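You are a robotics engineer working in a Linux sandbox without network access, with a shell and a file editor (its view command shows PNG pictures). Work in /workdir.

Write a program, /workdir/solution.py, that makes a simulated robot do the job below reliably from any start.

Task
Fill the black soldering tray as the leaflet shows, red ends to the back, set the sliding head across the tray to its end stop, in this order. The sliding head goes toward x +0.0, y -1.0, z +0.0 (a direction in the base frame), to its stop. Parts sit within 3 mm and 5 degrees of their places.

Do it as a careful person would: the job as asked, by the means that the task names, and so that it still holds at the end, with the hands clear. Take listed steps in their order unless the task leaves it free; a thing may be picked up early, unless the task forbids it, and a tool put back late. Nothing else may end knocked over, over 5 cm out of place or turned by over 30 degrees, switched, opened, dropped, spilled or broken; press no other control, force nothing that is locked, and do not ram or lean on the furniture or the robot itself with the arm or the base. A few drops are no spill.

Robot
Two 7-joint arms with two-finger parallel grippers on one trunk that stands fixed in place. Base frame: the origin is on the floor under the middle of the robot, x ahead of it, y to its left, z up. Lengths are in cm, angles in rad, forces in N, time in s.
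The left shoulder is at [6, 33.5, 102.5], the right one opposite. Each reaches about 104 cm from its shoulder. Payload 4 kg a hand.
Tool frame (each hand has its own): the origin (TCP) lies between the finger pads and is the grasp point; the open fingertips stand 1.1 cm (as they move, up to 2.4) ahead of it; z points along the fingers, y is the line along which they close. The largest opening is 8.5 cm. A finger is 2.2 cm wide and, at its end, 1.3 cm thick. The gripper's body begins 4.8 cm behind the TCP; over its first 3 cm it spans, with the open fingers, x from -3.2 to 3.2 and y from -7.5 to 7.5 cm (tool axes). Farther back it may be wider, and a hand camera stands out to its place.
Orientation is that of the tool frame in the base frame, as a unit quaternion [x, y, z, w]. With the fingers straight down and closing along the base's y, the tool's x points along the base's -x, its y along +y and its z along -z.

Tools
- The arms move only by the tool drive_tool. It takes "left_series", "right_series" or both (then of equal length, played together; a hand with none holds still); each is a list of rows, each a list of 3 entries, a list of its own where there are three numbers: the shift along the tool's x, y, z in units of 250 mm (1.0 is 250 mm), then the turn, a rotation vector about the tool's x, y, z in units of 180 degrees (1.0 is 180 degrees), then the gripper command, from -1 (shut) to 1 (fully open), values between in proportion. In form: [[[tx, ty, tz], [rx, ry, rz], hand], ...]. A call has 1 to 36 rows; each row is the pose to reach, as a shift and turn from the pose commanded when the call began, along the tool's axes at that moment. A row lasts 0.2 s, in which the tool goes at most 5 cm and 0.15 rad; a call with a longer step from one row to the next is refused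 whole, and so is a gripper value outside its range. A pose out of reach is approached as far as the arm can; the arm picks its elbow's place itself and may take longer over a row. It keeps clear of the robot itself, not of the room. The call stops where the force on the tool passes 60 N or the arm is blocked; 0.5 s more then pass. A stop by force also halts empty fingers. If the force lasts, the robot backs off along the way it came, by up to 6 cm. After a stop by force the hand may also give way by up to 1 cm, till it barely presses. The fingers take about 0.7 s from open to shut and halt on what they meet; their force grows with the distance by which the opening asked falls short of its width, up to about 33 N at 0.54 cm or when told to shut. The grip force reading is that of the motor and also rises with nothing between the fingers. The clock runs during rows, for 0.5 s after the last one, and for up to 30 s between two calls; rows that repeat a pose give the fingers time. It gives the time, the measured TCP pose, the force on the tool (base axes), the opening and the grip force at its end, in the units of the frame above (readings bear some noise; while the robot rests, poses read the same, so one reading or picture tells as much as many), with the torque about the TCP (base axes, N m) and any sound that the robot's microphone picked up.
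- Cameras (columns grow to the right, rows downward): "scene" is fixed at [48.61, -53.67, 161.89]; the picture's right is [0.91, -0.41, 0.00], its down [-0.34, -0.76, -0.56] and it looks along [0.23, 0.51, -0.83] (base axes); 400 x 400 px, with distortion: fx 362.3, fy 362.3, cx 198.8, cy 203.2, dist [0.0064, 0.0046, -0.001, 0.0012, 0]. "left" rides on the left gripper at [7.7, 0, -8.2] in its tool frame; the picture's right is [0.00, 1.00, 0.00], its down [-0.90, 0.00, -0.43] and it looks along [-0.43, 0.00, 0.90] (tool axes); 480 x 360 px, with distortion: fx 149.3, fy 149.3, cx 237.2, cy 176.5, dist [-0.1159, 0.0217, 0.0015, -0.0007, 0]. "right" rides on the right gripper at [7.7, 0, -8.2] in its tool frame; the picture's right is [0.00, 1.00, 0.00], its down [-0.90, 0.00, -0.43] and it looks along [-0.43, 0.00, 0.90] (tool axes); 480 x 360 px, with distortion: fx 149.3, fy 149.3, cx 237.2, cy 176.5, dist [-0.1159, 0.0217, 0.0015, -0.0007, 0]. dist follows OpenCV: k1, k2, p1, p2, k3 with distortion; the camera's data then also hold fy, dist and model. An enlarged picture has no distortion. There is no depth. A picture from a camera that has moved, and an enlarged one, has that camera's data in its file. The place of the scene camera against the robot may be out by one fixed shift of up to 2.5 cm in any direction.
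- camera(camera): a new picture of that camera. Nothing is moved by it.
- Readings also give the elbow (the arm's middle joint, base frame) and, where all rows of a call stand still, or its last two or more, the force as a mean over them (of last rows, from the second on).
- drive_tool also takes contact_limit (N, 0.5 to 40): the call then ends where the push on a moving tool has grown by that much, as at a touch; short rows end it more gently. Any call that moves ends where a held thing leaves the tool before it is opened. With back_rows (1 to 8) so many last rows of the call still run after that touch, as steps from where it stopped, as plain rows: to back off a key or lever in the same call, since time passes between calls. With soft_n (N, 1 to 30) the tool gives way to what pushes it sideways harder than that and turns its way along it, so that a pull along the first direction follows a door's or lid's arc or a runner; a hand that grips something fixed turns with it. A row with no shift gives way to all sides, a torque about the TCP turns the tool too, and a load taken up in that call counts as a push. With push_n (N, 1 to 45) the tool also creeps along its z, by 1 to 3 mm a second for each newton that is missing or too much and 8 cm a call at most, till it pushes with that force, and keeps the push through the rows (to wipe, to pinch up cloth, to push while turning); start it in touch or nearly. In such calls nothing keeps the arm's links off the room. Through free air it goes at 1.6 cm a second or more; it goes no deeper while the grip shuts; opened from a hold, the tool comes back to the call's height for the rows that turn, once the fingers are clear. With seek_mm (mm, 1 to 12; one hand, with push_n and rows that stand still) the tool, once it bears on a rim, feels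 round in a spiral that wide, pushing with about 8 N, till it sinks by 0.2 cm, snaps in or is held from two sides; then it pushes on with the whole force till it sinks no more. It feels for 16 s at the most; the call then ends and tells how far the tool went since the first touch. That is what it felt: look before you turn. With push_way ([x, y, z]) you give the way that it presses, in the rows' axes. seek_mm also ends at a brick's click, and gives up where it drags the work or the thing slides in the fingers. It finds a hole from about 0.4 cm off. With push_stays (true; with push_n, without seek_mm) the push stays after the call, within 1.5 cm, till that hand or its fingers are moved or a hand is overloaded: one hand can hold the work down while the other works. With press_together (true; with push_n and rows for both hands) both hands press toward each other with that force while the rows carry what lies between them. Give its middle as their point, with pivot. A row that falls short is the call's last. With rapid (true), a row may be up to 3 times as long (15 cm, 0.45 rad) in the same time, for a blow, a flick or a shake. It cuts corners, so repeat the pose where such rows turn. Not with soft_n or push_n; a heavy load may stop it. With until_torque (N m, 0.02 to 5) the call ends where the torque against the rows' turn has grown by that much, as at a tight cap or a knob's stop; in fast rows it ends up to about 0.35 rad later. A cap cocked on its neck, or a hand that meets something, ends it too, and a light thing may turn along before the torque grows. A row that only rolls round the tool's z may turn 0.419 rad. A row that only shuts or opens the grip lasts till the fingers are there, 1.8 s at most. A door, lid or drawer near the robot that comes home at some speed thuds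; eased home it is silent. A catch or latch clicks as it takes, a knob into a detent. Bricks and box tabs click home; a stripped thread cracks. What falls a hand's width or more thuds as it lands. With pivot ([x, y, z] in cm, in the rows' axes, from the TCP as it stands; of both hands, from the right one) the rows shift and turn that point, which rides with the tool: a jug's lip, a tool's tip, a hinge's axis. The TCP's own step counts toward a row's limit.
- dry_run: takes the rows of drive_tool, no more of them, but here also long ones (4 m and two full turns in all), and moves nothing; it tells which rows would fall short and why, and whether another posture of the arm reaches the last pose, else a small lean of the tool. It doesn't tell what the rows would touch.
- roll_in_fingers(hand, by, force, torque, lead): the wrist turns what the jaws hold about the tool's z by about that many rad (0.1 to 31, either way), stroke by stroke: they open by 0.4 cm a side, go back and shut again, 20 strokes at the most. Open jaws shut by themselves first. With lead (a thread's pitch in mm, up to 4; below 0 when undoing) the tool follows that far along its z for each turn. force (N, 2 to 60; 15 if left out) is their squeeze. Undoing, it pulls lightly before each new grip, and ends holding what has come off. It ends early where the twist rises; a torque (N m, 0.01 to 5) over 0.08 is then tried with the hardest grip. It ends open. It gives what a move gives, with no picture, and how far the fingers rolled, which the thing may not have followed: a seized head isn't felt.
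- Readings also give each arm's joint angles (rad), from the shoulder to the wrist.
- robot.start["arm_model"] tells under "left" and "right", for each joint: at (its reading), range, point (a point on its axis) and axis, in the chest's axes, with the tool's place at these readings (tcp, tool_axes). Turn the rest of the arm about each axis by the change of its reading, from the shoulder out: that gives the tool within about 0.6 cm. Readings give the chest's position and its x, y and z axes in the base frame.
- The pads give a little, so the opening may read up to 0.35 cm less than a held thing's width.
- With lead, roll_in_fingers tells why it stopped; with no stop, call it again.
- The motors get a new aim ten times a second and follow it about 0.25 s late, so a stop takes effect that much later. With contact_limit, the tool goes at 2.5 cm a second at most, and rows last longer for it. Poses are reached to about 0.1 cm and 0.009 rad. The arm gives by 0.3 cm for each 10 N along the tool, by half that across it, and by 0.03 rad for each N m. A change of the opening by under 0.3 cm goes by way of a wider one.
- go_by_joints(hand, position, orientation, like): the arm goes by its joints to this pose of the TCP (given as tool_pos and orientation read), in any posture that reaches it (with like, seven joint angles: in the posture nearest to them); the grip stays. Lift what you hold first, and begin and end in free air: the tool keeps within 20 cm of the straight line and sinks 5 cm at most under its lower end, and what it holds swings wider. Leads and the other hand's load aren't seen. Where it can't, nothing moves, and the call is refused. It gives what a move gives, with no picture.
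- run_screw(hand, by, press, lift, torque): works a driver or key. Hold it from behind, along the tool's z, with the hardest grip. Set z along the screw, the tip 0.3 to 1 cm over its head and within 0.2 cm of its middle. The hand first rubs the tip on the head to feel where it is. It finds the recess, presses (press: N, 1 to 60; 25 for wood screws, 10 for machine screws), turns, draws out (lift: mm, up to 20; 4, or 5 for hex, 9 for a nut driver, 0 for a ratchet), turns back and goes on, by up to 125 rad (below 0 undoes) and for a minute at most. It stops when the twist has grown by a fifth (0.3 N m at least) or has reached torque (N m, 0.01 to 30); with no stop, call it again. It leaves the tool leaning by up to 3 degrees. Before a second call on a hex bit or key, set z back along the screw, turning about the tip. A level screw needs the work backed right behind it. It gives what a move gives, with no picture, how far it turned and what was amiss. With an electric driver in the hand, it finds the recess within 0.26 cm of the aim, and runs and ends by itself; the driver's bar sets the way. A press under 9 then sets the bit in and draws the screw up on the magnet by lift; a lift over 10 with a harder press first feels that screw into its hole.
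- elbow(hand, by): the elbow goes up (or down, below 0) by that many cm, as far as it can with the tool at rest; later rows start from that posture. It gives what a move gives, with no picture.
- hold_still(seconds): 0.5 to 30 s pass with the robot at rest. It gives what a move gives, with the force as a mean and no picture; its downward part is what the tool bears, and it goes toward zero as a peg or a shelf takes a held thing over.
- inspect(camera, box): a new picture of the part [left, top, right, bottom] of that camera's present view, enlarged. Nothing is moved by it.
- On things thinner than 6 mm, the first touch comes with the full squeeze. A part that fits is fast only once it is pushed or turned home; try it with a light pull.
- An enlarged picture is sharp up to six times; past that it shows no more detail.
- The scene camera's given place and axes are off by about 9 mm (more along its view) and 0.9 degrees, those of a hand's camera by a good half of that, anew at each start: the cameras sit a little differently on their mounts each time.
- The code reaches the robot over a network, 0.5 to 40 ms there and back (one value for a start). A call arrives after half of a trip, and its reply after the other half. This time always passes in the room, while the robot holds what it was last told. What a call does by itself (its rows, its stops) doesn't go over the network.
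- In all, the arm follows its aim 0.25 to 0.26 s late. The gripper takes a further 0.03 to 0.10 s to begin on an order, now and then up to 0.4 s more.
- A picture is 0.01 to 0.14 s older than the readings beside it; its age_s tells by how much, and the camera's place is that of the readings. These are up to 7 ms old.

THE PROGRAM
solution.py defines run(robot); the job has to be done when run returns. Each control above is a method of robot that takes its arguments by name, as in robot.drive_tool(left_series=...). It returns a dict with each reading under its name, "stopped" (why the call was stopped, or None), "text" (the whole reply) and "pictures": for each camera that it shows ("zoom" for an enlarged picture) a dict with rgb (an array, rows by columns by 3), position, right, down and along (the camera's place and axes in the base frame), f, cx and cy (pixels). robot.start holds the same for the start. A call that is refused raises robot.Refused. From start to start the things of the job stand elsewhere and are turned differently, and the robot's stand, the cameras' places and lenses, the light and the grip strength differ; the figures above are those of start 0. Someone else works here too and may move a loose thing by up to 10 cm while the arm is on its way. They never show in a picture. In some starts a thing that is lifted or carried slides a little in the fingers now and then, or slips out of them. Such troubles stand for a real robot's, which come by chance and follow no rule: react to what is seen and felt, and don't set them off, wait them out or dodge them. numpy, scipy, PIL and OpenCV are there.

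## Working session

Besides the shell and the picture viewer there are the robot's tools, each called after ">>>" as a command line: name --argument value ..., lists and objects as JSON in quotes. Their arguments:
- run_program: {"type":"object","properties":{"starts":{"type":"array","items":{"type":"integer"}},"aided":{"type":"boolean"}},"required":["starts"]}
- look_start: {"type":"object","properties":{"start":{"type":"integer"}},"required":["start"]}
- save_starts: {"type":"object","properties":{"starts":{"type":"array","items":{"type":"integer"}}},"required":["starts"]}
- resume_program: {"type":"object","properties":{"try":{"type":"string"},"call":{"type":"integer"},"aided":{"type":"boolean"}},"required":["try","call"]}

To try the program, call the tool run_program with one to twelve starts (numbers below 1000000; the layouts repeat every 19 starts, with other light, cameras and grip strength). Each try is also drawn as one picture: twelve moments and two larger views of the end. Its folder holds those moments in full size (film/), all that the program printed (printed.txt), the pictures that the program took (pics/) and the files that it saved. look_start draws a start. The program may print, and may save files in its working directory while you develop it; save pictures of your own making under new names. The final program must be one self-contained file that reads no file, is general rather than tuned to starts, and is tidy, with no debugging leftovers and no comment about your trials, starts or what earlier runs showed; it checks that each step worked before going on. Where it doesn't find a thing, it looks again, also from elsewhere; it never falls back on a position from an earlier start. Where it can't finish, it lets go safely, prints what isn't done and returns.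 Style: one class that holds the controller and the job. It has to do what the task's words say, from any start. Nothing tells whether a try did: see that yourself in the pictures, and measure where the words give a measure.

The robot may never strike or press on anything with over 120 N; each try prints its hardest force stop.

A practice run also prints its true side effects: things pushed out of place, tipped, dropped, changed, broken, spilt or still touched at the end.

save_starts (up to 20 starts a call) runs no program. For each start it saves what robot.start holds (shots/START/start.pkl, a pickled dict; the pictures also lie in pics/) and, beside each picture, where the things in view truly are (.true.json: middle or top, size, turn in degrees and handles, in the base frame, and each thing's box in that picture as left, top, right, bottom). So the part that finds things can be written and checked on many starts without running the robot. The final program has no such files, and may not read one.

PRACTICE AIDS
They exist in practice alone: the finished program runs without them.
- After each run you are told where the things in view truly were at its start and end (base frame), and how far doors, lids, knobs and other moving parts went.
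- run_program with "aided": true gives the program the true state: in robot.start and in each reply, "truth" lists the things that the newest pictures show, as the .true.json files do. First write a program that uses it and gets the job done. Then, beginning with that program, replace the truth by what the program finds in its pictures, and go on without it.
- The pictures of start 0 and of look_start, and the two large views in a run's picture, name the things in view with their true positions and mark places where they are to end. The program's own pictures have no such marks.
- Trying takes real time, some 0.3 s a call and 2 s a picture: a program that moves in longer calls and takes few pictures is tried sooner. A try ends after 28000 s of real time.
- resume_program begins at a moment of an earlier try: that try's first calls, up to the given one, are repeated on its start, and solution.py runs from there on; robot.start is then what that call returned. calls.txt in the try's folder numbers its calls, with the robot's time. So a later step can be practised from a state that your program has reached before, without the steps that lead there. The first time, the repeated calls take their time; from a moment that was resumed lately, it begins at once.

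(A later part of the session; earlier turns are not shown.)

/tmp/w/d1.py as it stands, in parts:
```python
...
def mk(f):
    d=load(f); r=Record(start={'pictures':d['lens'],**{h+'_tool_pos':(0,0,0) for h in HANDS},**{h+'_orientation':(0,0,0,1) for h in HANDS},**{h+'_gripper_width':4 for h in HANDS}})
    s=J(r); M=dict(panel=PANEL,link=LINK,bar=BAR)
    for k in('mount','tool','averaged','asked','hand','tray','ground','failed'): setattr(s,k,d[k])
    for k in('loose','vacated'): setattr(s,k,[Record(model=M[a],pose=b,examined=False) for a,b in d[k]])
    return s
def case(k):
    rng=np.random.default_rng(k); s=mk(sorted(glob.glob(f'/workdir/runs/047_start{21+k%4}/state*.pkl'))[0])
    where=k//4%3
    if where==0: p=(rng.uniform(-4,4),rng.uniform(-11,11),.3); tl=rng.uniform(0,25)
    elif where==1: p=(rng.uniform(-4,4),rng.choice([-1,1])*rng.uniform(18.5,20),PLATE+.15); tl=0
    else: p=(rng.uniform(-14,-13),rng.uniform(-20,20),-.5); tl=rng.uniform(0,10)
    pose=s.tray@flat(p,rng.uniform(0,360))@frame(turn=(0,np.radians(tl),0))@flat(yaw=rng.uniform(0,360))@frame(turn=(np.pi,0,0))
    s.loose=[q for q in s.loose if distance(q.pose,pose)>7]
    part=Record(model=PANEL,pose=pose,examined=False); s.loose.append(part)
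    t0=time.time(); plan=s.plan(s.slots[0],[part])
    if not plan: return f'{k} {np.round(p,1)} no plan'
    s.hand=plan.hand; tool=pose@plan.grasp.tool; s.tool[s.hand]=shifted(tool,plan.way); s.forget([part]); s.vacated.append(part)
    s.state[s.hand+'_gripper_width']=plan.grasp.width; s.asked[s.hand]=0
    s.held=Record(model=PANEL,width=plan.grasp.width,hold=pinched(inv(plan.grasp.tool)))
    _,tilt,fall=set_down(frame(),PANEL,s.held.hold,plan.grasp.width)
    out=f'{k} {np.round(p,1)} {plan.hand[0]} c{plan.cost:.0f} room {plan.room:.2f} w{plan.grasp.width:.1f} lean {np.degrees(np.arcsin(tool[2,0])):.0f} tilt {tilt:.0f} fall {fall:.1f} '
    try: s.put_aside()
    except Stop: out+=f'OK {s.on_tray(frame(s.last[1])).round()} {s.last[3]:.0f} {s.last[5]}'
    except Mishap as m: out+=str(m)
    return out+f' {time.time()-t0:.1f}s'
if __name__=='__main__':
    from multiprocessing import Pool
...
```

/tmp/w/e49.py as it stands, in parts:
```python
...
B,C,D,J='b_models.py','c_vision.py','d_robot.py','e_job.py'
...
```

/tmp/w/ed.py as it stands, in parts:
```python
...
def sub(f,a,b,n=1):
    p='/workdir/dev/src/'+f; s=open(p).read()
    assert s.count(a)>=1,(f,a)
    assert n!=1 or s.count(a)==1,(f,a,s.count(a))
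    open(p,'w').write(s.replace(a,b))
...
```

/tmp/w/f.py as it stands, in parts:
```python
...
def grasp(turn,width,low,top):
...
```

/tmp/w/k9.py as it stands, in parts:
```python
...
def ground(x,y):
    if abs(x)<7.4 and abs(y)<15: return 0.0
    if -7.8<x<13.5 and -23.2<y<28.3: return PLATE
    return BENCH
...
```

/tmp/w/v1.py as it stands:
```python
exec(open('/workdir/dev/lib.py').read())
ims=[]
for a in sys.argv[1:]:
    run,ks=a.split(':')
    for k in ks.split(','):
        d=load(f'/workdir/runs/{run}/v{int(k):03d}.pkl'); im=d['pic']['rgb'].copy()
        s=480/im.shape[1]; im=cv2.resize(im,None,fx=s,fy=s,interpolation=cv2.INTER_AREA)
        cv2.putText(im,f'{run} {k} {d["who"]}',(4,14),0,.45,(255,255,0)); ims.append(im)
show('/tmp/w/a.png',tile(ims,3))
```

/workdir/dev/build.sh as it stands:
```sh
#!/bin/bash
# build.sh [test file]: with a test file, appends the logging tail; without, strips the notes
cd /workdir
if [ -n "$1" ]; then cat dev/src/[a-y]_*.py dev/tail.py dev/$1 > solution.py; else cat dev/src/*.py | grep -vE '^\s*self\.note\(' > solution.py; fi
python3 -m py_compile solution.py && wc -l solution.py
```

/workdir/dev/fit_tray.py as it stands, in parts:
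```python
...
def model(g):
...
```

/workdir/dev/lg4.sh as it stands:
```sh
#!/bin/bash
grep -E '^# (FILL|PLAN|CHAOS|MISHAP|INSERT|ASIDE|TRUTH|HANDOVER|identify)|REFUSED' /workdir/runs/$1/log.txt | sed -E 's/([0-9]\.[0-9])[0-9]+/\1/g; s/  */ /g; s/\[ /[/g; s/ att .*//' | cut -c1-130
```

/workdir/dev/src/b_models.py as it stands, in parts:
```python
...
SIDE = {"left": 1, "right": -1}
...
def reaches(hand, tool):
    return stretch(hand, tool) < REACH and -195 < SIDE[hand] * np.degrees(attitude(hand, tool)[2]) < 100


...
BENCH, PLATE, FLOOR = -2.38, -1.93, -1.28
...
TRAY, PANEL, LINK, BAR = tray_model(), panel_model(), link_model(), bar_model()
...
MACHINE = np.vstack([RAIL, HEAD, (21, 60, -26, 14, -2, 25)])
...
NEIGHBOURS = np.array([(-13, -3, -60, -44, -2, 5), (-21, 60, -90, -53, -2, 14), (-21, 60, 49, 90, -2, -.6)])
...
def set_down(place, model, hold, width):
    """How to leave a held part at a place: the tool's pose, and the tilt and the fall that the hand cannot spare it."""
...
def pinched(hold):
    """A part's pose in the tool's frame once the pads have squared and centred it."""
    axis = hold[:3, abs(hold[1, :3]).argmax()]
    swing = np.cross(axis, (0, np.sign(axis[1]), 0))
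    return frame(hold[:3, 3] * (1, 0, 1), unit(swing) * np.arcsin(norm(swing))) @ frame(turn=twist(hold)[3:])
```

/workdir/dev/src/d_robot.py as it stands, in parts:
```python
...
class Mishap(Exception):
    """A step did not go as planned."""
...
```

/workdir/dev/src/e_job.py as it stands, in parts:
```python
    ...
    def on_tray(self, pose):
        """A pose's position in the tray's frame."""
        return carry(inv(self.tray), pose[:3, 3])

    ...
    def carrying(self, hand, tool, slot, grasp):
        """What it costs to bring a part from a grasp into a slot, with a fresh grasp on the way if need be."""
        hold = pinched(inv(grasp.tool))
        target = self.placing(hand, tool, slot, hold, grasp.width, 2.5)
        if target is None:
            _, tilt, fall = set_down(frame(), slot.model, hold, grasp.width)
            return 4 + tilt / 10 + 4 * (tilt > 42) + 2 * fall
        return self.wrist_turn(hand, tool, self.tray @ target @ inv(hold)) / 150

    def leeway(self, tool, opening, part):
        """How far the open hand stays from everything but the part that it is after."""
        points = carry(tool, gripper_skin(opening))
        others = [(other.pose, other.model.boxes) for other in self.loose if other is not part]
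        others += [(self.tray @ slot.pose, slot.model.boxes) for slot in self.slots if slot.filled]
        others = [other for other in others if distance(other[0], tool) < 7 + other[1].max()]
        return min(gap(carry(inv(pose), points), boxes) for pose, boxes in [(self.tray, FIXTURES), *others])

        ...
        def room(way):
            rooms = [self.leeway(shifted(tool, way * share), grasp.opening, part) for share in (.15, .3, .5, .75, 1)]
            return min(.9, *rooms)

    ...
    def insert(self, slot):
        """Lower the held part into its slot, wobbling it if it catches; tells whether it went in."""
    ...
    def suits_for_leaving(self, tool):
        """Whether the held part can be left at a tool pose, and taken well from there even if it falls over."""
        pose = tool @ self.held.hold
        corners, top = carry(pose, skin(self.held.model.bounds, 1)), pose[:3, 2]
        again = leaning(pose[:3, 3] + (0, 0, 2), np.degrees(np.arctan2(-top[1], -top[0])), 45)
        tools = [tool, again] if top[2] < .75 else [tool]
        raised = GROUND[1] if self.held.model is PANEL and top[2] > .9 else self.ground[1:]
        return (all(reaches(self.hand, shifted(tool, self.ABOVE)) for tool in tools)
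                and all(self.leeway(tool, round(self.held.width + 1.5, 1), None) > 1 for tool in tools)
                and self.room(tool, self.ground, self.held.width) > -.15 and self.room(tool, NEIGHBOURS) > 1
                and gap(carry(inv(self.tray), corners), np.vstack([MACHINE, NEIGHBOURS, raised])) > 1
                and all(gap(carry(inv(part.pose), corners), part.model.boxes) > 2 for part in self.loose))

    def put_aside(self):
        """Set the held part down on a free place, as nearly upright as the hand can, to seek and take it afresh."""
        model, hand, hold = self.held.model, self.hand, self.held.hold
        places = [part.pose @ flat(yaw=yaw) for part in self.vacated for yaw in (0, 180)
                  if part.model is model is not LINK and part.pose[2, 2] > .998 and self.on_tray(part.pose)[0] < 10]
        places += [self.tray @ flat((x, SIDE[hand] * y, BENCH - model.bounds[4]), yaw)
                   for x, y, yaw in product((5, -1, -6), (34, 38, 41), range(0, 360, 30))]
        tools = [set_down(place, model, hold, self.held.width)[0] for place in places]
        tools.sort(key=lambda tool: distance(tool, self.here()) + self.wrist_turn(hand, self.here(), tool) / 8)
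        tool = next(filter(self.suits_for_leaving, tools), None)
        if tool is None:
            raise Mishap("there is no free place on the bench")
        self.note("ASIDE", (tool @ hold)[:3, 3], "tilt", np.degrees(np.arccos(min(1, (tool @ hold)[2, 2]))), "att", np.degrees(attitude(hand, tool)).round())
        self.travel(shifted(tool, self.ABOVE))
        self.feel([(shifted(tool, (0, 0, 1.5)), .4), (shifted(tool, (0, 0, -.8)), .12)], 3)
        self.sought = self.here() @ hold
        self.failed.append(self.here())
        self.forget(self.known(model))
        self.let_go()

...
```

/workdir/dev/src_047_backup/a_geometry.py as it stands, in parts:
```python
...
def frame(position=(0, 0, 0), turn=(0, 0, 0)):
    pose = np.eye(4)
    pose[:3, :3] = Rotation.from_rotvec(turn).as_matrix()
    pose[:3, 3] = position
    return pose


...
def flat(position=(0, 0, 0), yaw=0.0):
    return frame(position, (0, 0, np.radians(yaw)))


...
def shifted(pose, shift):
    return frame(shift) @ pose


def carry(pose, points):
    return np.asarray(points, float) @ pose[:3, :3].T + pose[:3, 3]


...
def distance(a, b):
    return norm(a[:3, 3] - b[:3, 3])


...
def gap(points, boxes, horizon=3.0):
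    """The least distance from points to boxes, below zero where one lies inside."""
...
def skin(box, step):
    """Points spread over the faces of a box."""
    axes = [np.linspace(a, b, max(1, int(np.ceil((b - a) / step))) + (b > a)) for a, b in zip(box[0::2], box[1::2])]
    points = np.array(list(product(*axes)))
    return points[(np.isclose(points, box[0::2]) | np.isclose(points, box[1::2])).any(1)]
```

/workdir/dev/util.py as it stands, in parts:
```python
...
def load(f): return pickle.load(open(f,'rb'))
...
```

```bash
cd /workdir; cat > /tmp/w/e64.py <<'E'
import sys; sys.path.insert(0,'/tmp/w')
from ed import *
sub('e_job.py','return 4 + tilt / 10 + 4 * (tilt > 42) + 2 * fall','return 4 + tilt / 10 + 4 * (tilt > 42) + 6 * (tilt > 83 and slot.model is PANEL) + 2 * fall')
E
python3 /tmp/w/e64.py
cat > /tmp/w/d2.py <<'E'
exec(open('/tmp/w/d1.py').read().split('def case')[0])
def case(k):
    rng=np.random.default_rng(k); f=sorted(glob.glob(f'/workdir/runs/047_start{21+k%4}/state*.pkl'))[0]; s=mk(f)
    where=k//4%3
    if where==0: p=(rng.uniform(-4,4),rng.uniform(-11,11),.3); tl=rng.uniform(0,25)
    elif where==1: p=(rng.uniform(-4,4),rng.choice([-1,1])*rng.uniform(18.5,20),PLATE+.15); tl=0
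    else: p=(rng.uniform(-14,-13),rng.uniform(-20,20),-.5); tl=rng.uniform(0,10)
    pose=s.tray@flat(p,rng.uniform(0,360))@frame(turn=(0,np.radians(tl),0))@flat(yaw=rng.uniform(0,360))@frame(turn=(np.pi,0,0))
    s.loose=[q for q in s.loose if distance(q.pose,pose)>7]
    part=Record(model=PANEL,pose=pose,examined=False); s.loose.append(part)
    plan=s.plan(s.slots[0],[part])
    return plan and dict(k=k,f=f,pose=pose,hand=plan.hand,grasp=plan.grasp.tool,width=plan.grasp.width,way=plan.way,cost=plan.cost,room=plan.room)
if __name__=='__main__':
    from multiprocessing import Pool
    pickle.dump(Pool(2).map(case,range(24),1),open('/tmp/w/flipplans.pkl','wb'))
E
time python3 /tmp/w/d2.py
cat > /tmp/w/d3.py <<'E'
exec(open('/tmp/w/d1.py').read().split('def case')[0])
from collections import Counter
def setup(c):
    s=mk(c['f']); s.loose=[q for q in s.loose if distance(q.pose,c['pose'])>7]
    s.hand=c['hand']; tool=c['pose']@c['grasp']; s.tool[s.hand]=shifted(tool,c['way'])
    s.state[s.hand+'_gripper_width']=c['width']; s.asked[s.hand]=0
    s.held=Record(model=PANEL,width=c['width'],hold=pinched(inv(c['grasp']))); return s
def case(c):
    s=setup(c); hand=s.hand; hold=s.held.hold; C=Counter(); ok=Counter()
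    _,tilt,fall=set_down(frame(),PANEL,hold,c['width'])
    spots=[(x,SIDE[hand]*y,BENCH) for x,y in product((10,5,-1,-6,-13),(29,34,38,41,45))]+[(x,-19.2,PLATE) for x in(-3,2)]
    for (x,y,z),yaw in product(spots,range(0,360,30)):
        tool=set_down(s.tray@flat((x,y,z+.15),yaw),PANEL,hold,c['width'])[0]; pose=tool@hold; corners=carry(pose,skin(PANEL.bounds,1))
        r=('reach' if not reaches(hand,shifted(tool,s.ABOVE)) else 'leeway' if s.leeway(tool,round(c['width']+1.5,1),None)<1 else 'ground' if s.room(tool,s.ground,c['width'])<-.15 else 'neigh' if s.room(tool,NEIGHBOURS)<1 else
          'raised' if gap(carry(inv(s.tray),corners),np.vstack([MACHINE,NEIGHBOURS,s.ground[2:]]))<1 else 'loose' if not all(gap(carry(inv(p.pose),corners),p.model.boxes)>2 for p in s.loose) else 'ok')
        C[r]+=1
        if r=='ok': ok[(x,y)]+=1
    return f"{c['k']} {hand[0]} c{c['cost']:.0f} tilt {tilt:.0f} sd-lean {np.degrees(np.arcsin(tool[2,0])):.0f} {dict(C)} {dict(ok)}".replace("'",'').replace(', ',',').replace(': ',':')
if __name__=='__main__':
    from multiprocessing import Pool
    for o in Pool(2).map(case,[c for c in load('/tmp/w/flipplans.pkl') if c],1): print(o)
E
time python3 /tmp/w/d3.py
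```

```text
0 r c27 tilt 80 sd-lean -50 {leeway:111,reach:197,loose:7,ok:8,neigh:1} {(10,-38):1,(10,-45):1,(5,-45):1,(-13,-41):3,(-3,-19.2):1,(2,-19.2):1}
1 r c25 tilt 80 sd-lean -50 {leeway:110,reach:196,ok:11,loose:7} {(10,-34):1,(10,-45):1,(-1,-41):1,(-6,-41):1,(-13,-38):3,(-13,-41):2,(-3,-19.2):1,(2,-19.2):1}
2 r c34 tilt 80 sd-lean -50 {reach:197,leeway:104,ok:5,loose:17,neigh:1} {(10,-34):1,(10,-45):1,(5,-45):1,(-1,-34):1,(-13,-41):1}
3 l c34 tilt 80 sd-lean -50 {leeway:60,reach:202,ok:31,neigh:18,loose:12,raised:1} {(10,34):1,(10,38):1,(10,41):2,(10,45):1,(5,29):1,(5,41):2,(5,45):1,(-1,29):1,(-1,41):1,(-1,45):2,(-6,29):3,(-6,34):2,(-6,38):2,(-6,41):3,(-6,45):2,(-13,41):3,(-13,45):3}
4 l c40 tilt 80 sd-lean -50 {reach:201,leeway:66,ok:31,neigh:20,loose:6} {(10,34):1,(10,38):1,(10,41):2,(10,45):1,(5,29):1,(5,41):1,(5,45):1,(-1,34):1,(-1,38):2,(-1,41):2,(-1,45):2,(-6,38):3,(-6,41):3,(-6,45):2,(-13,38):1,(-13,41):4,(-13,45):3}
5 r c34 tilt 80 sd-lean -50 {reach:197,leeway:115,loose:6,ok:4,neigh:2} {(-6,-41):1,(-13,-41):3}
6 l c39 tilt 80 sd-lean -50 {reach:201,leeway:81,ok:16,neigh:18,ground:6,loose:2} {(10,34):1,(10,38):1,(10,41):2,(5,29):1,(5,34):1,(5,38):2,(5,41):2,(-1,34):1,(-1,41):1,(-1,45):1,(-6,45):1,(-13,38):1,(-13,41):1}
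8 l c23 tilt 75 sd-lean -50 {reach:198,leeway:68,ok:25,neigh:23,loose:9,raised:1} {(10,34):1,(10,38):1,(10,41):2,(5,41):1,(-1,34):1,(-1,38):2,(-1,41):1,(-1,45):1,(-6,38):3,(-6,41):3,(-6,45):1,(-13,38):2,(-13,41):4,(-13,45):2}
9 l c25 tilt 80 sd-lean -50 {reach:201,leeway:63,loose:5,neigh:20,ok:10,ground:24,raised:1} {(5,29):1,(5,41):2,(-1,29):1,(-6,29):1,(-6,41):1,(-13,38):2,(-13,41):2}
10 l c24 tilt 80 sd-lean -50 {reach:200,leeway:78,ok:19,neigh:17,ground:8,loose:2} {(10,34):1,(10,38):1,(10,41):2,(5,29):1,(5,34):1,(5,38):2,(5,41):2,(-1,34):1,(-1,38):1,(-1,41):3,(-1,45):1,(-6,45):1,(-13,38):1,(-13,41):1}
11 l c23 tilt 80 sd-lean -50 {leeway:66,reach:201,ok:32,neigh:16,loose:9} {(10,34):1,(10,38):1,(10,41):2,(10,45):1,(5,29):1,(5,41):2,(5,45):1,(-1,29):1,(-1,41):1,(-1,45):2,(-6,29):3,(-6,34):1,(-6,38):2,(-6,41):3,(-6,45):2,(-13,34):1,(-13,41):4,(-13,45):3}
12 r c29 tilt 80 sd-lean -50 {reach:197,leeway:116,ok:1,loose:7,ground:2,neigh:1} {(10,-45):1}
13 l c40 tilt 125 sd-lean -50 {reach:201,leeway:51,loose:13,ok:31,neigh:18,raised:10} {(10,41):1,(10,45):1,(5,45):1,(-1,29):1,(-1,34):2,(-1,38):1,(-1,41):1,(-1,45):2,(-6,29):4,(-6,41):3,(-6,45):2,(-13,34):1,(-13,38):4,(-13,41):4,(-13,45):3}
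14 l c26 tilt 80 sd-lean -50 {reach:201,leeway:72,ok:31,neigh:15,loose:5} {(10,34):1,(10,38):1,(10,41):2,(10,45):1,(5,29):1,(5,34):1,(5,38):2,(5,41):2,(5,45):1,(-1,38):3,(-1,41):3,(-1,45):2,(-6,41):1,(-6,45):2,(-13,38):1,(-13,41):4,(-13,45):3}
15 l c30 tilt 80 sd-lean -50 {reach:201,leeway:77,ok:11,neigh:21,loose:6,ground:7,raised:1} {(10,34):1,(10,41):2,(5,29):1,(5,41):1,(-1,29):1,(-1,45):1,(-6,34):1,(-6,38):1,(-6,45):1,(-13,45):1}
16 l c35 tilt 95 sd-lean 50 {reach:153,ok:46,leeway:92,neigh:24,loose:8,ground:1} {(10,29):1,(10,34):3,(10,38):3,(10,41):4,(5,29):2,(5,34):1,(5,41):1,(-1,29):1,(-1,38):3,(-1,41):4,(-1,45):1,(-6,38):3,(-6,41):6,(-6,45):1,(-13,38):3,(-13,41):7,(-13,45):2}
17 r c28 tilt 80 sd-lean -50 {reach:197,leeway:107,ok:10,loose:9,neigh:1} {(10,-45):1,(-1,-41):1,(-6,-41):2,(-13,-38):2,(-13,-41):3,(2,-19.2):1}
18 r c27 tilt 80 sd-lean -50 {reach:197,leeway:112,ground:4,ok:3,loose:7,neigh:1} {(5,-45):1,(-3,-19.2):1,(2,-19.2):1}
19 r c32 tilt 80 sd-lean -50 {reach:197,leeway:124,ok:1,loose:1,neigh:1} {(10,-45):1}
20 l c24 tilt 80 sd-lean -50 {reach:199,leeway:81,ok:15,neigh:21,loose:2,ground:6} {(10,34):1,(10,38):1,(10,41):2,(5,29):1,(5,41):1,(-1,38):1,(-1,41):1,(-1,45):1,(-6,41):2,(-13,41):3,(-13,45):1}
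21 l c23 tilt 80 sd-lean -50 {reach:200,leeway:64,loose:4,neigh:21,ok:11,ground:23,raised:1} {(5,29):1,(5,41):2,(-1,29):1,(-1,45):1,(-6,29):1,(-6,41):1,(-13,38):2,(-13,41):2}
22 l c24 tilt 80 sd-lean -50 {leeway:69,reach:201,ok:35,neigh:15,loose:4} {(10,34):1,(10,38):1,(10,41):2,(10,45):1,(5,29):1,(5,34):1,(5,38):2,(5,41):2,(5,45):1,(-1,29):1,(-1,34):2,(-1,38):3,(-1,41):3,(-1,45):2,(-6,29):1,(-6,41):1,(-6,45):2,(-13,38):1,(-13,41):4,(-13,45):3}
23 l c23 tilt 75 sd-lean -50 {reach:199,leeway:66,ok:21,neigh:23,loose:13,raised:2} {(10,34):1,(10,38):1,(10,41):2,(5,41):2,(-1,29):1,(-1,41):1,(-1,45):1,(-6,29):3,(-6,34):1,(-6,38):2,(-6,41):1,(-6,45):1,(-13,41):2,(-13,45):2}
real	2m37.907s
user	4m40.554s
sys	0m14.040s

real	0m29.337s
user	0m50.500s
sys	0m1.561s
```

```bash
cd /workdir; cat > /tmp/w/e65.py <<'E'
import sys; sys.path.insert(0,'/tmp/w')
from ed import *
sub('e_job.py','tools = [tool, again] if top[2] < .75 else [tool]','tools = [tool, again] if self.held.model is LINK and top[2] < .75 else [tool]')
sub('e_job.py','''        """Set the held part down on a free place, as nearly upright as the hand can, to seek and take it afresh."""
''','''        """Set the held part down on a free place, as nearly upright as the hand can, to seek and take it afresh.

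        If no place is free, it goes back to where it came from.
        """
''')
sub('e_job.py','product((5, -1, -6), (34, 38, 41), range(0, 360, 30))]','product((10, 5, -1, -6, -13), (30, 34, 38, 41, 45), range(0, 360, 30))]')
sub('e_job.py','''        tool = next(filter(self.suits_for_leaving, tools), None)
        if tool is None:
            raise Mishap("there is no free place on the bench")
''','''        tool = next(filter(self.suits_for_leaving, tools), self.vacated[-1].pose @ inv(hold))
''')
E
python3 /tmp/w/e65.py
cat > /tmp/w/d4.py <<'E'
exec(open('/tmp/w/d3.py').read().split('def case')[0])
def case(c):
    s=setup(c); s.vacated.append(Record(model=PANEL,pose=c['pose'])); t0=time.time()
    try: s.put_aside()
    except Stop: out=f'OK {s.on_tray(frame(s.last[1])).round()} {s.last[3]:.0f} {s.last[5]}'
    except Mishap as m: out=str(m)
    return f"{c['k']} {out} {time.time()-t0:.1f}"
if __name__=='__main__':
    from multiprocessing import Pool
    print(' | '.join(Pool(2).map(case,[c for c in load('/tmp/w/flipplans.pkl') if c],1)))
E
python3 /tmp/w/d4.py; dev/build.sh t_flip.py
```

```text
1657 solution.py
Traceback (most recent call last):
  File "/tmp/w/d4.py", line 1, in <module>
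    exec(open('/tmp/w/d3.py').read().split('def case')[0])
    ~~~~^^^^^^^^^^^^^^^^^^^^^^^^^^^^^^^^^^^^^^^^^^^^^^^^^^
  File "<string>", line 1
    exec(open('/tmp/w/d1.py').read().split('
                                           ^
SyntaxError: unterminated string literal (detected at line 1)
```

>>> run_program --starts '[21,22,23,24,25,26]' --aided true

```text
start 21: the program ran to its end; ended at 743 s after 320 calls; force stops 0; side effects: none; picture: runs/051_start21/film.png
truly, at the start (base frame, cm): red-ended solar panel middle [57.7, 30.0, 75.5], turned 177.0 degrees; red-ended solar panel middle [57.3, 23.3, 75.5], turned 179.0 degrees; red-ended solar panel middle [56.9, 16.6, 75.5], turned -2.0 degrees; red-ended solar panel middle [56.6, 9.9, 75.5], turned 176.0 degrees; red-ended solar panel middle [56.2, 3.2, 75.5], turned -4.0 degrees; red-ended solar panel middle [55.8, -3.5, 75.5], turned 177.0 degrees; red-ended solar panel middle [55.4, -10.2, 75.5], turned 175.0 degrees; red-ended solar panel middle [55.0, -16.8, 75.5], turned -3.0 degrees; copper link middle [66.0, 29.7, 74.7], turned 7.0 degrees; copper link middle [89.3, 23.2, 74.7], turned -11.0 degrees; copper link middle [93.0, 19.5, 74.7], turned -8.0 degrees; hold-down bar middle [71.8, -29.1, 74.6], turned 5.0 degrees; hold-down bar middle [64.3, -37.8, 74.6], turned -4.0 degrees; sliding head middle [76.1, 21.0, 85.6], slid to 0.0 (shut 0.0, open 41.0); long panel board middle [56.4, 6.6, 74.7], turned -93.0 degrees; red test lead middle [59.5, 47.8, 74.3]
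truly, at the end (base frame, cm): red-ended solar panel middle [67.4, 1.0, 76.1], turned 180.0 degrees; red-ended solar panel middle [73.6, 7.2, 76.1], turned 180.0 degrees; red-ended solar panel middle [67.3, -11.3, 76.1], turned -180.0 degrees; red-ended solar panel middle [67.3, -5.1, 76.1], turned -180.0 degrees; red-ended solar panel middle [73.6, -11.3, 76.1], turned 180.0 degrees; red-ended solar panel middle [67.3, 7.2, 76.1], turned 180.0 degrees; red-ended solar panel middle [73.7, 1.1, 76.1], turned 180.0 degrees; red-ended solar panel middle [73.6, -5.1, 76.1], turned 180.0 degrees; copper link middle [66.0, 29.7, 74.7], turned 7.0 degrees; copper link middle [89.3, 23.2, 74.7], turned -11.0 degrees; copper link middle [93.0, 19.5, 74.7], turned -8.0 degrees; hold-down bar middle [71.8, -29.1, 74.6], turned 5.0 degrees; hold-down bar middle [64.3, -37.8, 74.6], turned -4.0 degrees; sliding head middle [76.1, 21.0, 85.6], slid to 0.0 (shut 0.0, open 41.0); long panel board middle [56.4, 6.6, 74.7], turned -93.0 degrees; red test lead middle [59.5, 47.8, 74.3]
truly, parts that move: sliding head slides from 0 (shut) to 410 (open) mm: 0 at the start, 0 to 0 on the way, 0 at the end
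ok

start 22: the program ran to its end; ended at 820 s after 338 calls; force stops 0; side effects: none; picture: runs/051_start22/film.png
truly, at the start (base frame, cm): red-ended solar panel middle [54.2, 28.4, 75.5], turned -178.0 degrees; red-ended solar panel middle [54.4, 21.7, 75.5], turned -176.0 degrees; red-ended solar panel middle [54.7, 15.0, 75.5], turned 3.0 degrees; red-ended solar panel middle [54.9, 8.3, 75.5], turned -179.0 degrees; red-ended solar panel middle [55.2, 1.6, 75.5], turned 1.0 degrees; red-ended solar panel middle [55.4, -5.1, 75.5], turned -178.0 degrees; red-ended solar panel middle [55.6, -11.8, 75.5], turned -180.0 degrees; red-ended solar panel middle [55.9, -18.5, 75.5], turned 2.0 degrees; copper link middle [72.2, 36.9, 74.7], turned -15.0 degrees; copper link middle [63.2, 32.2, 74.7], turned -3.0 degrees; copper link middle [76.0, 31.1, 74.7], turned -32.0 degrees; copper link middle [81.2, 34.5, 74.7], turned -29.0 degrees; hold-down bar middle [74.5, -31.5, 74.6], turned -1.0 degrees; hold-down bar middle [70.3, -38.1, 74.6], turned -13.0 degrees; sliding head middle [76.1, 21.0, 85.6], slid to 0.0 (shut 0.0, open 41.0); red test lead middle [59.5, 47.8, 74.3]
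truly, at the end (base frame, cm): red-ended solar panel middle [73.6, 1.0, 76.1], turned 180.0 degrees; red-ended solar panel middle [73.7, 7.3, 76.1], turned -180.0 degrees; red-ended solar panel middle [67.3, -5.1, 76.1], turned -180.0 degrees; red-ended solar panel middle [67.4, 1.1, 76.1], turned -180.0 degrees; red-ended solar panel middle [67.3, -11.2, 76.1], turned 180.0 degrees; red-ended solar panel middle [67.4, 7.3, 76.1], turned 180.0 degrees; red-ended solar panel middle [73.6, -5.0, 76.1], turned 180.0 degrees; red-ended solar panel middle [73.7, -11.3, 76.1], turned 180.0 degrees; copper link middle [72.2, 36.9, 74.7], turned -15.0 degrees; copper link middle [63.2, 32.2, 74.7], turned -3.0 degrees; copper link middle [76.0, 31.1, 74.7], turned -32.0 degrees; copper link middle [81.2, 34.5, 74.7], turned -29.0 degrees; hold-down bar middle [74.5, -31.5, 74.6], turned -1.0 degrees; hold-down bar middle [62.0, -34.3, 74.6], turned -14.0 degrees; sliding head middle [76.1, 21.0, 85.6], slid to 0.0 (shut 0.0, open 41.0); long panel board middle [55.0, 5.0, 74.7], turned -88.0 degrees
truly, parts that move: sliding head slides from 0 (shut) to 410 (open) mm: 0 at the start, 0 to 0 on the way, 0 at the end
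ok

start 23: the program ran to its end; ended at 1701 s after 911 calls; force stops 0; side effects: none; picture: runs/051_start23/film.png
truly, at the start (base frame, cm): red-ended solar panel middle [54.5, 27.0, 75.5], turned -178.0 degrees; red-ended solar panel middle [54.7, 20.3, 75.5], turned -176.0 degrees; red-ended solar panel middle [54.9, 13.6, 75.5], turned 3.0 degrees; red-ended solar panel middle [55.1, 6.9, 75.5], turned -179.0 degrees; red-ended solar panel middle [55.3, 0.2, 75.5], turned 1.0 degrees; red-ended solar panel middle [55.5, -6.5, 75.5], turned -178.0 degrees; red-ended solar panel middle [55.7, -13.2, 75.5], turned 180.0 degrees; red-ended solar panel middle [56.0, -19.9, 75.5], turned 2.0 degrees; copper link middle [66.4, 29.6, 74.7], turned 8.0 degrees; copper link middle [61.3, 33.0, 74.7], turned 11.0 degrees; copper link middle [85.9, 31.7, 74.7], turned -33.0 degrees; copper link middle [90.4, 29.6, 74.7], turned 17.0 degrees; hold-down bar middle [68.9, -28.8, 74.6], turned 6.0 degrees; hold-down bar middle [72.7, -39.9, 74.6], turned -6.0 degrees; sliding head middle [76.1, 21.0, 85.6], slid to 0.0 (shut 0.0, open 41.0); red test lead middle [59.5, 47.8, 74.3]
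truly, at the end (base frame, cm): red-ended solar panel middle [73.7, 1.1, 76.1], turned -180.0 degrees; red-ended solar panel middle [73.6, 7.2, 76.1], turned -180.0 degrees; red-ended solar panel middle [67.4, -5.1, 76.1], turned -180.0 degrees; red-ended solar panel middle [67.3, 1.1, 76.1], turned 180.0 degrees; red-ended solar panel middle [67.3, -11.3, 76.1], turned -180.0 degrees; red-ended solar panel middle [69.5, -37.1, 74.9], turned -96.0 degrees; red-ended solar panel middle [73.7, -5.1, 76.1], turned 180.0 degrees; red-ended solar panel middle [73.7, -11.3, 76.1], turned -180.0 degrees; copper link middle [66.4, 29.6, 74.7], turned 8.0 degrees; copper link middle [61.3, 33.0, 74.7], turned 11.0 degrees; copper link middle [85.9, 31.7, 74.7], turned -33.0 degrees; copper link middle [90.4, 29.6, 74.7], turned 17.0 degrees; hold-down bar middle [68.9, -28.8, 74.6], turned 6.0 degrees; hold-down bar middle [72.7, -39.9, 74.6], turned -6.0 degrees; sliding head middle [76.1, 21.0, 85.6], slid to 0.0 (shut 0.0, open 41.0); red test lead middle [59.5, 47.8, 74.3]
truly, parts that move: sliding head slides from 0 (shut) to 410 (open) mm: 0 at the start, 0 to 0 on the way, 0 at the end
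NOT DONE a panel would not go into its place

start 24: the program ran to its end; ended at 736 s after 310 calls; force stops 0; side effects: none; picture: runs/051_start24/film.png
truly, at the start (base frame, cm): red-ended solar panel middle [55.7, 26.0, 75.5], turned 178.0 degrees; red-ended solar panel middle [55.5, 19.3, 75.5], turned -180.0 degrees; red-ended solar panel middle [55.4, 12.6, 75.5], turned -1.0 degrees; red-ended solar panel middle [55.2, 5.9, 75.5], turned 177.0 degrees; red-ended solar panel middle [55.0, -0.8, 75.5], turned -3.0 degrees; red-ended solar panel middle [54.8, -7.5, 75.5], turned 178.0 degrees; red-ended solar panel middle [54.6, -14.2, 75.5], turned 176.0 degrees; red-ended solar panel middle [54.5, -20.9, 75.5], turned -2.0 degrees; copper link middle [60.2, 34.5, 74.7], turned -30.0 degrees; copper link middle [68.8, 35.4, 74.7], turned 24.0 degrees; copper link middle [75.8, 32.4, 74.7], turned 21.0 degrees; copper link middle [85.2, 34.6, 74.7], turned -12.0 degrees; hold-down bar middle [71.3, -29.2, 74.6], turned 5.0 degrees; hold-down bar middle [73.0, -35.1, 74.6], turned 1.0 degrees; sliding head middle [76.1, 21.0, 85.6], slid to 0.0 (shut 0.0, open 41.0); long panel board middle [55.1, 2.5, 74.7], turned -92.0 degrees
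truly, at the end (base frame, cm): red-ended solar panel middle [73.7, 1.1, 76.1], turned -180.0 degrees; red-ended solar panel middle [73.7, 7.2, 76.1], turned 180.0 degrees; red-ended solar panel middle [67.3, -5.1, 76.1], turned -180.0 degrees; red-ended solar panel middle [67.4, 1.1, 76.1], turned -180.0 degrees; red-ended solar panel middle [73.7, -5.1, 76.1], turned 180.0 degrees; red-ended solar panel middle [67.4, 7.3, 76.1], turned -180.0 degrees; red-ended solar panel middle [67.4, -11.3, 76.1], turned -180.0 degrees; red-ended solar panel middle [73.7, -11.4, 76.1], turned 180.0 degrees; copper link middle [60.2, 34.5, 74.7], turned -30.0 degrees; copper link middle [68.8, 35.4, 74.7], turned 24.0 degrees; copper link middle [75.8, 32.4, 74.7], turned 21.0 degrees; copper link middle [85.2, 34.6, 74.7], turned -12.0 degrees; hold-down bar middle [71.3, -29.2, 74.6], turned 5.0 degrees; hold-down bar middle [73.0, -35.1, 74.6], turned 1.0 degrees; sliding head middle [76.1, 21.0, 85.6], slid to 0.0 (shut 0.0, open 41.0); long panel board middle [55.1, 2.5, 74.7], turned -92.0 degrees
truly, parts that move: sliding head slides from 0 (shut) to 410 (open) mm: 0 at the start, 0 to 0 on the way, 0 at the end
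ok

start 25: the program ran to its end; ended at 2040 s after 1037 calls; force stops 0; side effects: none; picture: runs/051_start25/film.png
truly, at the start (base frame, cm): red-ended solar panel middle [55.1, 23.9, 75.5], turned 179.0 degrees; red-ended solar panel middle [55.0, 17.2, 75.5], turned -179.0 degrees; red-ended solar panel middle [54.9, 10.5, 75.5], turned 0.0 degrees; red-ended solar panel middle [54.8, 3.8, 75.5], turned 178.0 degrees; red-ended solar panel middle [54.7, -2.9, 75.5], turned -2.0 degrees; red-ended solar panel middle [54.6, -9.6, 75.5], turned 179.0 degrees; red-ended solar panel middle [54.5, -16.3, 75.5], turned 177.0 degrees; red-ended solar panel middle [54.5, -23.0, 75.5], turned -1.0 degrees; copper link middle [61.0, 28.5, 74.7], turned 9.0 degrees; copper link middle [67.6, 34.0, 74.7], turned 6.0 degrees; hold-down bar middle [73.8, -29.8, 74.6], turned 1.0 degrees; hold-down bar middle [67.7, -39.2, 74.6], turned -3.0 degrees; sliding head middle [76.1, 21.0, 85.6], slid to 0.0 (shut 0.0, open 41.0); long panel board middle [54.8, 0.4, 74.7], turned -91.0 degrees
truly, at the end (base frame, cm): red-ended solar panel middle [67.4, -5.1, 76.1], turned -180.0 degrees; red-ended solar panel middle [73.7, 7.3, 76.1], turned 180.0 degrees; red-ended solar panel middle [67.4, -11.2, 76.1], turned -180.0 degrees; red-ended solar panel middle [67.3, 1.1, 76.1], turned 180.0 degrees; red-ended solar panel middle [73.7, -5.1, 76.1], turned 180.0 degrees; red-ended solar panel middle [57.5, 42.9, 76.9], turned -90.0 degrees; red-ended solar panel middle [73.7, 1.2, 76.1], turned 180.0 degrees; red-ended solar panel middle [73.7, -11.2, 76.1], turned 180.0 degrees; copper link middle [61.0, 28.5, 74.7], turned 9.0 degrees; copper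 link middle [67.6, 34.0, 74.7], turned 6.0 degrees; hold-down bar middle [73.8, -29.8, 74.6], turned 1.0 degrees; hold-down bar middle [67.7, -39.2, 74.6], turned -3.0 degrees; sliding head middle [76.1, 21.0, 85.6], slid to 0.0 (shut 0.0, open 41.0); hood nut middle [68.5, -59.4, 85.9], turned -90.0 degrees; new brush middle [62.5, -48.0, 76.3], turned -90.0 degrees; splash guard middle [68.5, -65.0, 84.8], turned -90.0 degrees
truly, parts that move: sliding head slides from 0 (shut) to 410 (open) mm: 0 at the start, 0 to 0 on the way, 0 at the end
NOT DONE a panel would not go into its place

start 26: the program ran to its end; ended at 847 s after 345 calls; force stops 0; side effects: none; picture: runs/051_start26/film.png
truly, at the start (base frame, cm): red-ended solar panel middle [57.4, 29.0, 75.5], turned 180.0 degrees; red-ended solar panel middle [57.4, 22.3, 75.5], turned -178.0 degrees; red-ended solar panel middle [57.3, 15.6, 75.5], turned 1.0 degrees; red-ended solar panel middle [57.2, 8.9, 75.5], turned 179.0 degrees; red-ended solar panel middle [57.2, 2.2, 75.5], turned -1.0 degrees; red-ended solar panel middle [57.1, -4.5, 75.5], turned 180.0 degrees; red-ended solar panel middle [57.1, -11.2, 75.5], turned 178.0 degrees; red-ended solar panel middle [57.0, -17.9, 75.5], turned 0.0 degrees; copper link middle [71.9, 35.7, 74.7], turned -13.0 degrees; copper link middle [64.5, 28.8, 74.7], turned 2.0 degrees; copper link middle [87.3, 24.5, 74.7], turned -13.0 degrees; copper link middle [77.1, 34.0, 74.7], turned -5.0 degrees; hold-down bar middle [67.4, -30.8, 74.6], turned 0.0 degrees; hold-down bar middle [74.8, -38.1, 74.6], turned -2.0 degrees; sliding head middle [76.1, 21.0, 85.6], slid to 0.0 (shut 0.0, open 41.0); red test lead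 middle [59.5, 47.8, 74.3]
truly, at the end (base frame, cm): red-ended solar panel middle [73.7, 1.1, 76.1], turned -180.0 degrees; red-ended solar panel middle [73.6, 7.2, 76.1], turned -180.0 degrees; red-ended solar panel middle [67.4, -5.1, 76.1], turned -180.0 degrees; red-ended solar panel middle [67.4, 1.1, 76.1], turned -180.0 degrees; red-ended solar panel middle [67.3, -11.2, 76.1], turned -180.0 degrees; red-ended solar panel middle [67.3, 7.3, 76.1], turned -180.0 degrees; red-ended solar panel middle [73.7, -5.1, 76.1], turned -180.0 degrees; red-ended solar panel middle [73.7, -11.3, 76.1], turned 180.0 degrees; copper link middle [71.9, 35.7, 74.7], turned -13.0 degrees; copper link middle [64.5, 28.8, 74.7], turned 2.0 degrees; copper link middle [87.3, 24.5, 74.7], turned -13.0 degrees; copper link middle [77.1, 34.0, 74.7], turned -5.0 degrees; hold-down bar middle [67.4, -30.8, 74.6], turned 0.0 degrees; hold-down bar middle [74.8, -38.1, 74.6], turned -2.0 degrees; sliding head middle [76.1, 21.0, 85.6], slid to 0.0 (shut 0.0, open 41.0); long panel board middle [57.2, 5.6, 74.7], turned -90.0 degrees
truly, parts that move: sliding head slides from 0 (shut) to 410 (open) mm: 0 at the start, 0 to 0 on the way, 0 at the end
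ok
```

```bash
cd /workdir; for s in 23 25; do echo == $s; grep -E '^# (FILL|PLAN|MISHAP|INSERT|ASIDE|TRUTH|approach|sight |resight)|REFUSED|truth' runs/051_start$s/log.txt | sed -E 's/([0-9]\.[0-9][0-9])[0-9]+/\1/g; s/  */ /g; s/\[ /[/g' | awk '/TRUTH/{t=1} /FILL 7/{f=1} t&&(f||/TRUTH|ASIDE|MISHAP/)' | cut -c1-130 | head -60; done
```

```text
== 23
# TRUTH [([68.6, 5.0, 76.5], 148), ([67.1, -20.7, 74.7], 180)]
# MISHAP a panel could not be gripped
# MISHAP a panel could not be gripped
# ASIDE [57.55 36.00 75.62] tilt 60.02 att [50. -0. -90.]
# FILL 7 panel call 260 t 608.6
# PLAN right panel [66.91 -20.77 74.53 ] cost 35.07 room 0.9 att [-20. -17. -52.] 3.6 4.8 [-0.09 0.03 4.19]
 truth panel [67.1, -20.7, 74.7] 128.0 180
# sight 0.86 [-0.12 0.24 -0.11 0.01 0.02 0.00]
# approach left 0.00
# ASIDE [69.33 -36.02 76.82] tilt 104.99 att [-50. 0. 90.]
== 25
# TRUTH [([66.2, 8.2, 76.6], 173), ([72.3, -8.9, 76.5], 148)]
# ASIDE [57.52 32.04 76.80] tilt 79.99 att [50. 0. -90.]
# ASIDE [57.52 43.04 75.89] tilt 119.98 att [50. 0. -90.]
# MISHAP a panel could not be gripped
# MISHAP a panel could not be gripped
# MISHAP a panel could not be gripped
# ASIDE [57.52 36.04 74.07] tilt 0.0 att [0. -25. 0.]
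# FILL 7 panel call 341 t 821.3
# PLAN left panel [57.60 43.83 74.23] cost 25.82 room 0.9 att [2. -54. -0.] 3.6 4.8 [-0.27 -0.14 4.18]
 truth panel [57.5, 43.8, 74.4] -179.0 175
# sight 0.96 [-0.06 0.05 -0.06 0.01 -0.01 -0.00]
# approach left 0.00
# ASIDE [57.52 43.04 76.80] tilt 80.00 att [50. 0. -90.]
```

```bash
cd /workdir; for s in 23 25; do echo == $s; awk '/FILL 7/{f=1} f' runs/051_start$s/log.txt | grep -nE '^# |look' | sed -E 's/([0-9]\.[0-9][0-9])[0-9]+/\1/g; s/  */ /g; s/\[ /[/g' | cut -c1-110 | awk '/ASIDE/{a=1} a' | head -32; done; awk '/ASIDE \[69/{f=1} f' runs/051_start23/log.txt | head -8 | cut -c1-150;  awk '/FILL 7/{g=1} g&&/ASIDE/{f=1} f' runs/051_start25/log.txt | head -8 | cut -c1-150
```

```text
== 23
14:# ASIDE [69.33 -36.02 76.82] tilt 104.99 att [-50. 0. 90.]
21: [274] look 96 survey right [70.3 -34. 74. ] r=16.7
22: [275] look 97 notice right [84.6 -21. 75.3] r=7.9
23:# identify panel 0.1 [82.91 -19.47 78.83 0.87 0.00 -1.48]
25: [277] look 98 survey right [66.3 -46. 74. ] r=16.7
27: [279] look 99 survey right [56.4 -32. 74. ] r=16.7
28: [280] look 100 notice right [67.7 -11.8 75.3] r=5.9
29:# identify panel 1.0 [67.28 -11.39 76.13 -0.00 0.00 0.00]
31: [282] look 101 survey right [84.3 -38.1 74. ] r=16.7
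32: [283] look 102 notice right [81.7 -20. 75.3] r=7.9
33:# identify panel 0.13 [81.50 -24.07 77.99 0.00 0.28 1.63]
35: [285] look 103 survey right [70.4 -10. 74. ] r=16.7
36: [286] look 104 notice right [68.1 -4.9 75.3] r=5.9
37:# identify panel 0.95 [67.34 -5.04 76.04 -0.01 -0.00 0.00]
38: [287] look 105 notice right [84.7 -26.4 75.3] r=7.9
39:# identify panel 0.0 [84.02 -23.19 76.33 0. 0. -1.56]
41: [289] look 106 survey right [56.4 -12. 74. ] r=16.7
44: [292] look 107 survey left [70.5 6. 74. ] r=16.7
46: [294] look 108 survey left [56.5 6. 74. ] r=16.7
48: [296] look 109 survey left [56.5 26. 74. ] r=16.7
50: [298] look 110 survey left [87.5 24.9 74. ] r=16.7
51: [299] look 111 notice left [82.2 21.4 75.3] r=7.9
52:# identify panel 0.21 [82.11 23.97 76.27 0.14 0.13 -1.55]
54: [301] look 112 survey left [70.5 33. 74. ] r=16.7
55: [302] look 113 notice left [84.8 22.2 75.3] r=7.9
56:# identify panel 0.18 [84.46 23.88 74.16 -0.81 -0.85 -1.46]
58: [304] look 114 survey left [84.6 37.9 74. ] r=16.7
59: [305] look 115 notice left [81.7 21. 75.3] r=7.9
60:# identify panel 0.2 [81.49 24.53 77.47 0.00 0.00 -1.56 ]
62: [307] look 116 survey left [64.6 44. 74. ] r=16.7
65: [310] look 117 survey right [70.3 -34. 74. ] r=16.7
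66: [311] look 118 notice right [84.8 -21.1 75.3] r=7.9
== 25
13:# ASIDE [57.52 43.04 76.80] tilt 80.00 att [50. 0. -90.]
21: [355] look 138 survey left [64.5 44. 73.9] r=16.7
23: [357] look 139 survey left [70.5 33. 73.9] r=16.7
24: [358] look 140 notice left [84.7 22.3 75.2] r=7.9
25:# identify panel 0.21 [83.97 24.32 75.43 -0.88 -0.85 -1.40]
27: [360] look 141 survey left [56.5 26. 73.9] r=16.7
29: [362] look 142 survey left [84.5 38.1 73.9] r=16.7
30: [363] look 143 notice left [81.6 21.1 75.2] r=7.9
31:# identify panel 0.2 [81.39 24.60 77.06 -0.05 0.23 -1.62]
33: [365] look 144 survey left [87.5 25.1 73.9] r=16.7
34: [366] look 145 notice left [83.1 22.7 75.2] r=7.9
35:# identify panel 0.2 [82.25 24.10 75.60 -0.75 -0.75 -1.43]
37: [368] look 146 survey left [56.5 6. 73.9] r=16.7
39: [370] look 147 survey left [70.5 6. 73.9] r=16.7
42: [373] look 148 survey right [70.5 -10. 73.9] r=16.7
43: [374] look 149 notice right [84.9 -26.9 75.2] r=7.9
44:# identify panel 0.0 [83.78 -27.97 77.47 0. 0. 1.56]
46: [376] look 150 survey right [56.5 -12. 73.9] r=16.7
48: [378] look 151 survey right [56.5 -32. 73.9] r=16.7
50: [380] look 152 survey right [70.5 -34. 73.9] r=16.7
51: [381] look 153 notice right [84.8 -21.1 75.2] r=7.9
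52:# identify panel 0.11 [83.12 -19.51 78.70 0.87 -0.01 -1.49]
54: [383] look 154 survey right [84.5 -37.9 73.9] r=16.7
55: [384] look 155 notice right [81.8 -20.1 75.2] r=7.9
56:# identify panel 0.15 [81.53 -23.77 77.49 -0.00 0.00 1.55]
58: [386] look 156 survey right [66.5 -46. 73.9] r=16.7
61: [389] look 157 survey left [64.5 44. 73.9] r=16.7
63: [391] look 158 survey left [70.5 33. 73.9] r=16.7
64: [392] look 159 notice left [86.3 22.1 75.2] r=7.9
65:# identify panel 0.16 [84.87 25.14 76.27 0.04 -0.89 -1.56]
67: [394] look 160 survey left [56.5 26. 73.9] r=16.7
69: [396] look 161 survey left [84.5 38.1 73.9] r=16.7
# ASIDE [57.526 43.047 76.809] tilt 80.009 att [ 50.   0. -90.]
  [348] t=847.4 drive l n=35 p=[57.46, 40.77, 81.73] F=[-0.2, -0.6, 0.1] w=3.6 g=24.9 q=[0.7, 1.1, 0.7, 1.5, 0.3, 0.9, 1.1]  
  [349] t=851.8 drive l n=27 p=[57.4, 40.62, 77.87] F=[-1.0, -0.3, 1.4] w=3.6 g=24.4 q=[0.7, 1.1, 0.7, 1.5, 0.3, 0.9, 1.1] {'contact_limit': 3, 'soft_
  [350] t=853.3 drive l n=11 p=[57.73, 40.65, 77.59] F=[-0.4, -0.7, 0.8] w=3.6 g=24.9 q=[0.7, 1.1, 0.7, 1.5, 0.3, 0.9, 1.1] {'contact_limit': 3, 'soft
  [351] t=854.5 drive l n=8 p=[57.47, 40.73, 77.55] F=[-0.2, -0.9, 0.9] w=3.6 g=24.7 q=[0.7, 1.1, 0.7, 1.5, 0.3, 0.9, 1.1] {'contact_limit': 3, 'soft_
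  [352] t=855.4 drive l n=1 p=[57.48, 40.73, 77.55] F=[0.0, 0.8, -0.3] w=4.1 g=0.1 q=[0.7, 1.1, 0.7, 1.5, 0.3, 0.9, 1.1]  
  [353] t=857.5 drive l n=8 p=[57.68, 40.75, 81.41] F=[0.0, 0.3, -0.8] w=4.1 g=0.1 q=[0.7, 1.1, 0.7, 1.5, 0.3, 0.9, 1.1] {'contact_limit': 12, 'soft_n
  [354] t=864.0 drive l n=29 p=[59.39, 44.04, 92.76] F=[0.2, 0.5, -0.5] w=8.51 g=0.1 q=[0.1, 0.5, 0.5, 1.7, -0.6, 0.7, 0.7]  
```

```bash
cd /workdir; python3 /tmp/w/v1.py 051_start23:95,96,98 051_start25:137,138,139; python3 - <<'E'
import pickle
for r,k in (('051_start23',96),('051_start25',138)):
    d=pickle.load(open(f'/workdir/runs/{r}/v{k:03d}.pkl','rb')); print([(t['centre'],t['yaw'],t['tilt']) for t in d['truth'] if 'solar' in t['name'] and abs(t['centre'][1])>20])
E
```

```text
[([69.5, -37.1, 74.9], -96.0, 165)]
[([57.5, 42.9, 76.9], -90.0, 80)]
```

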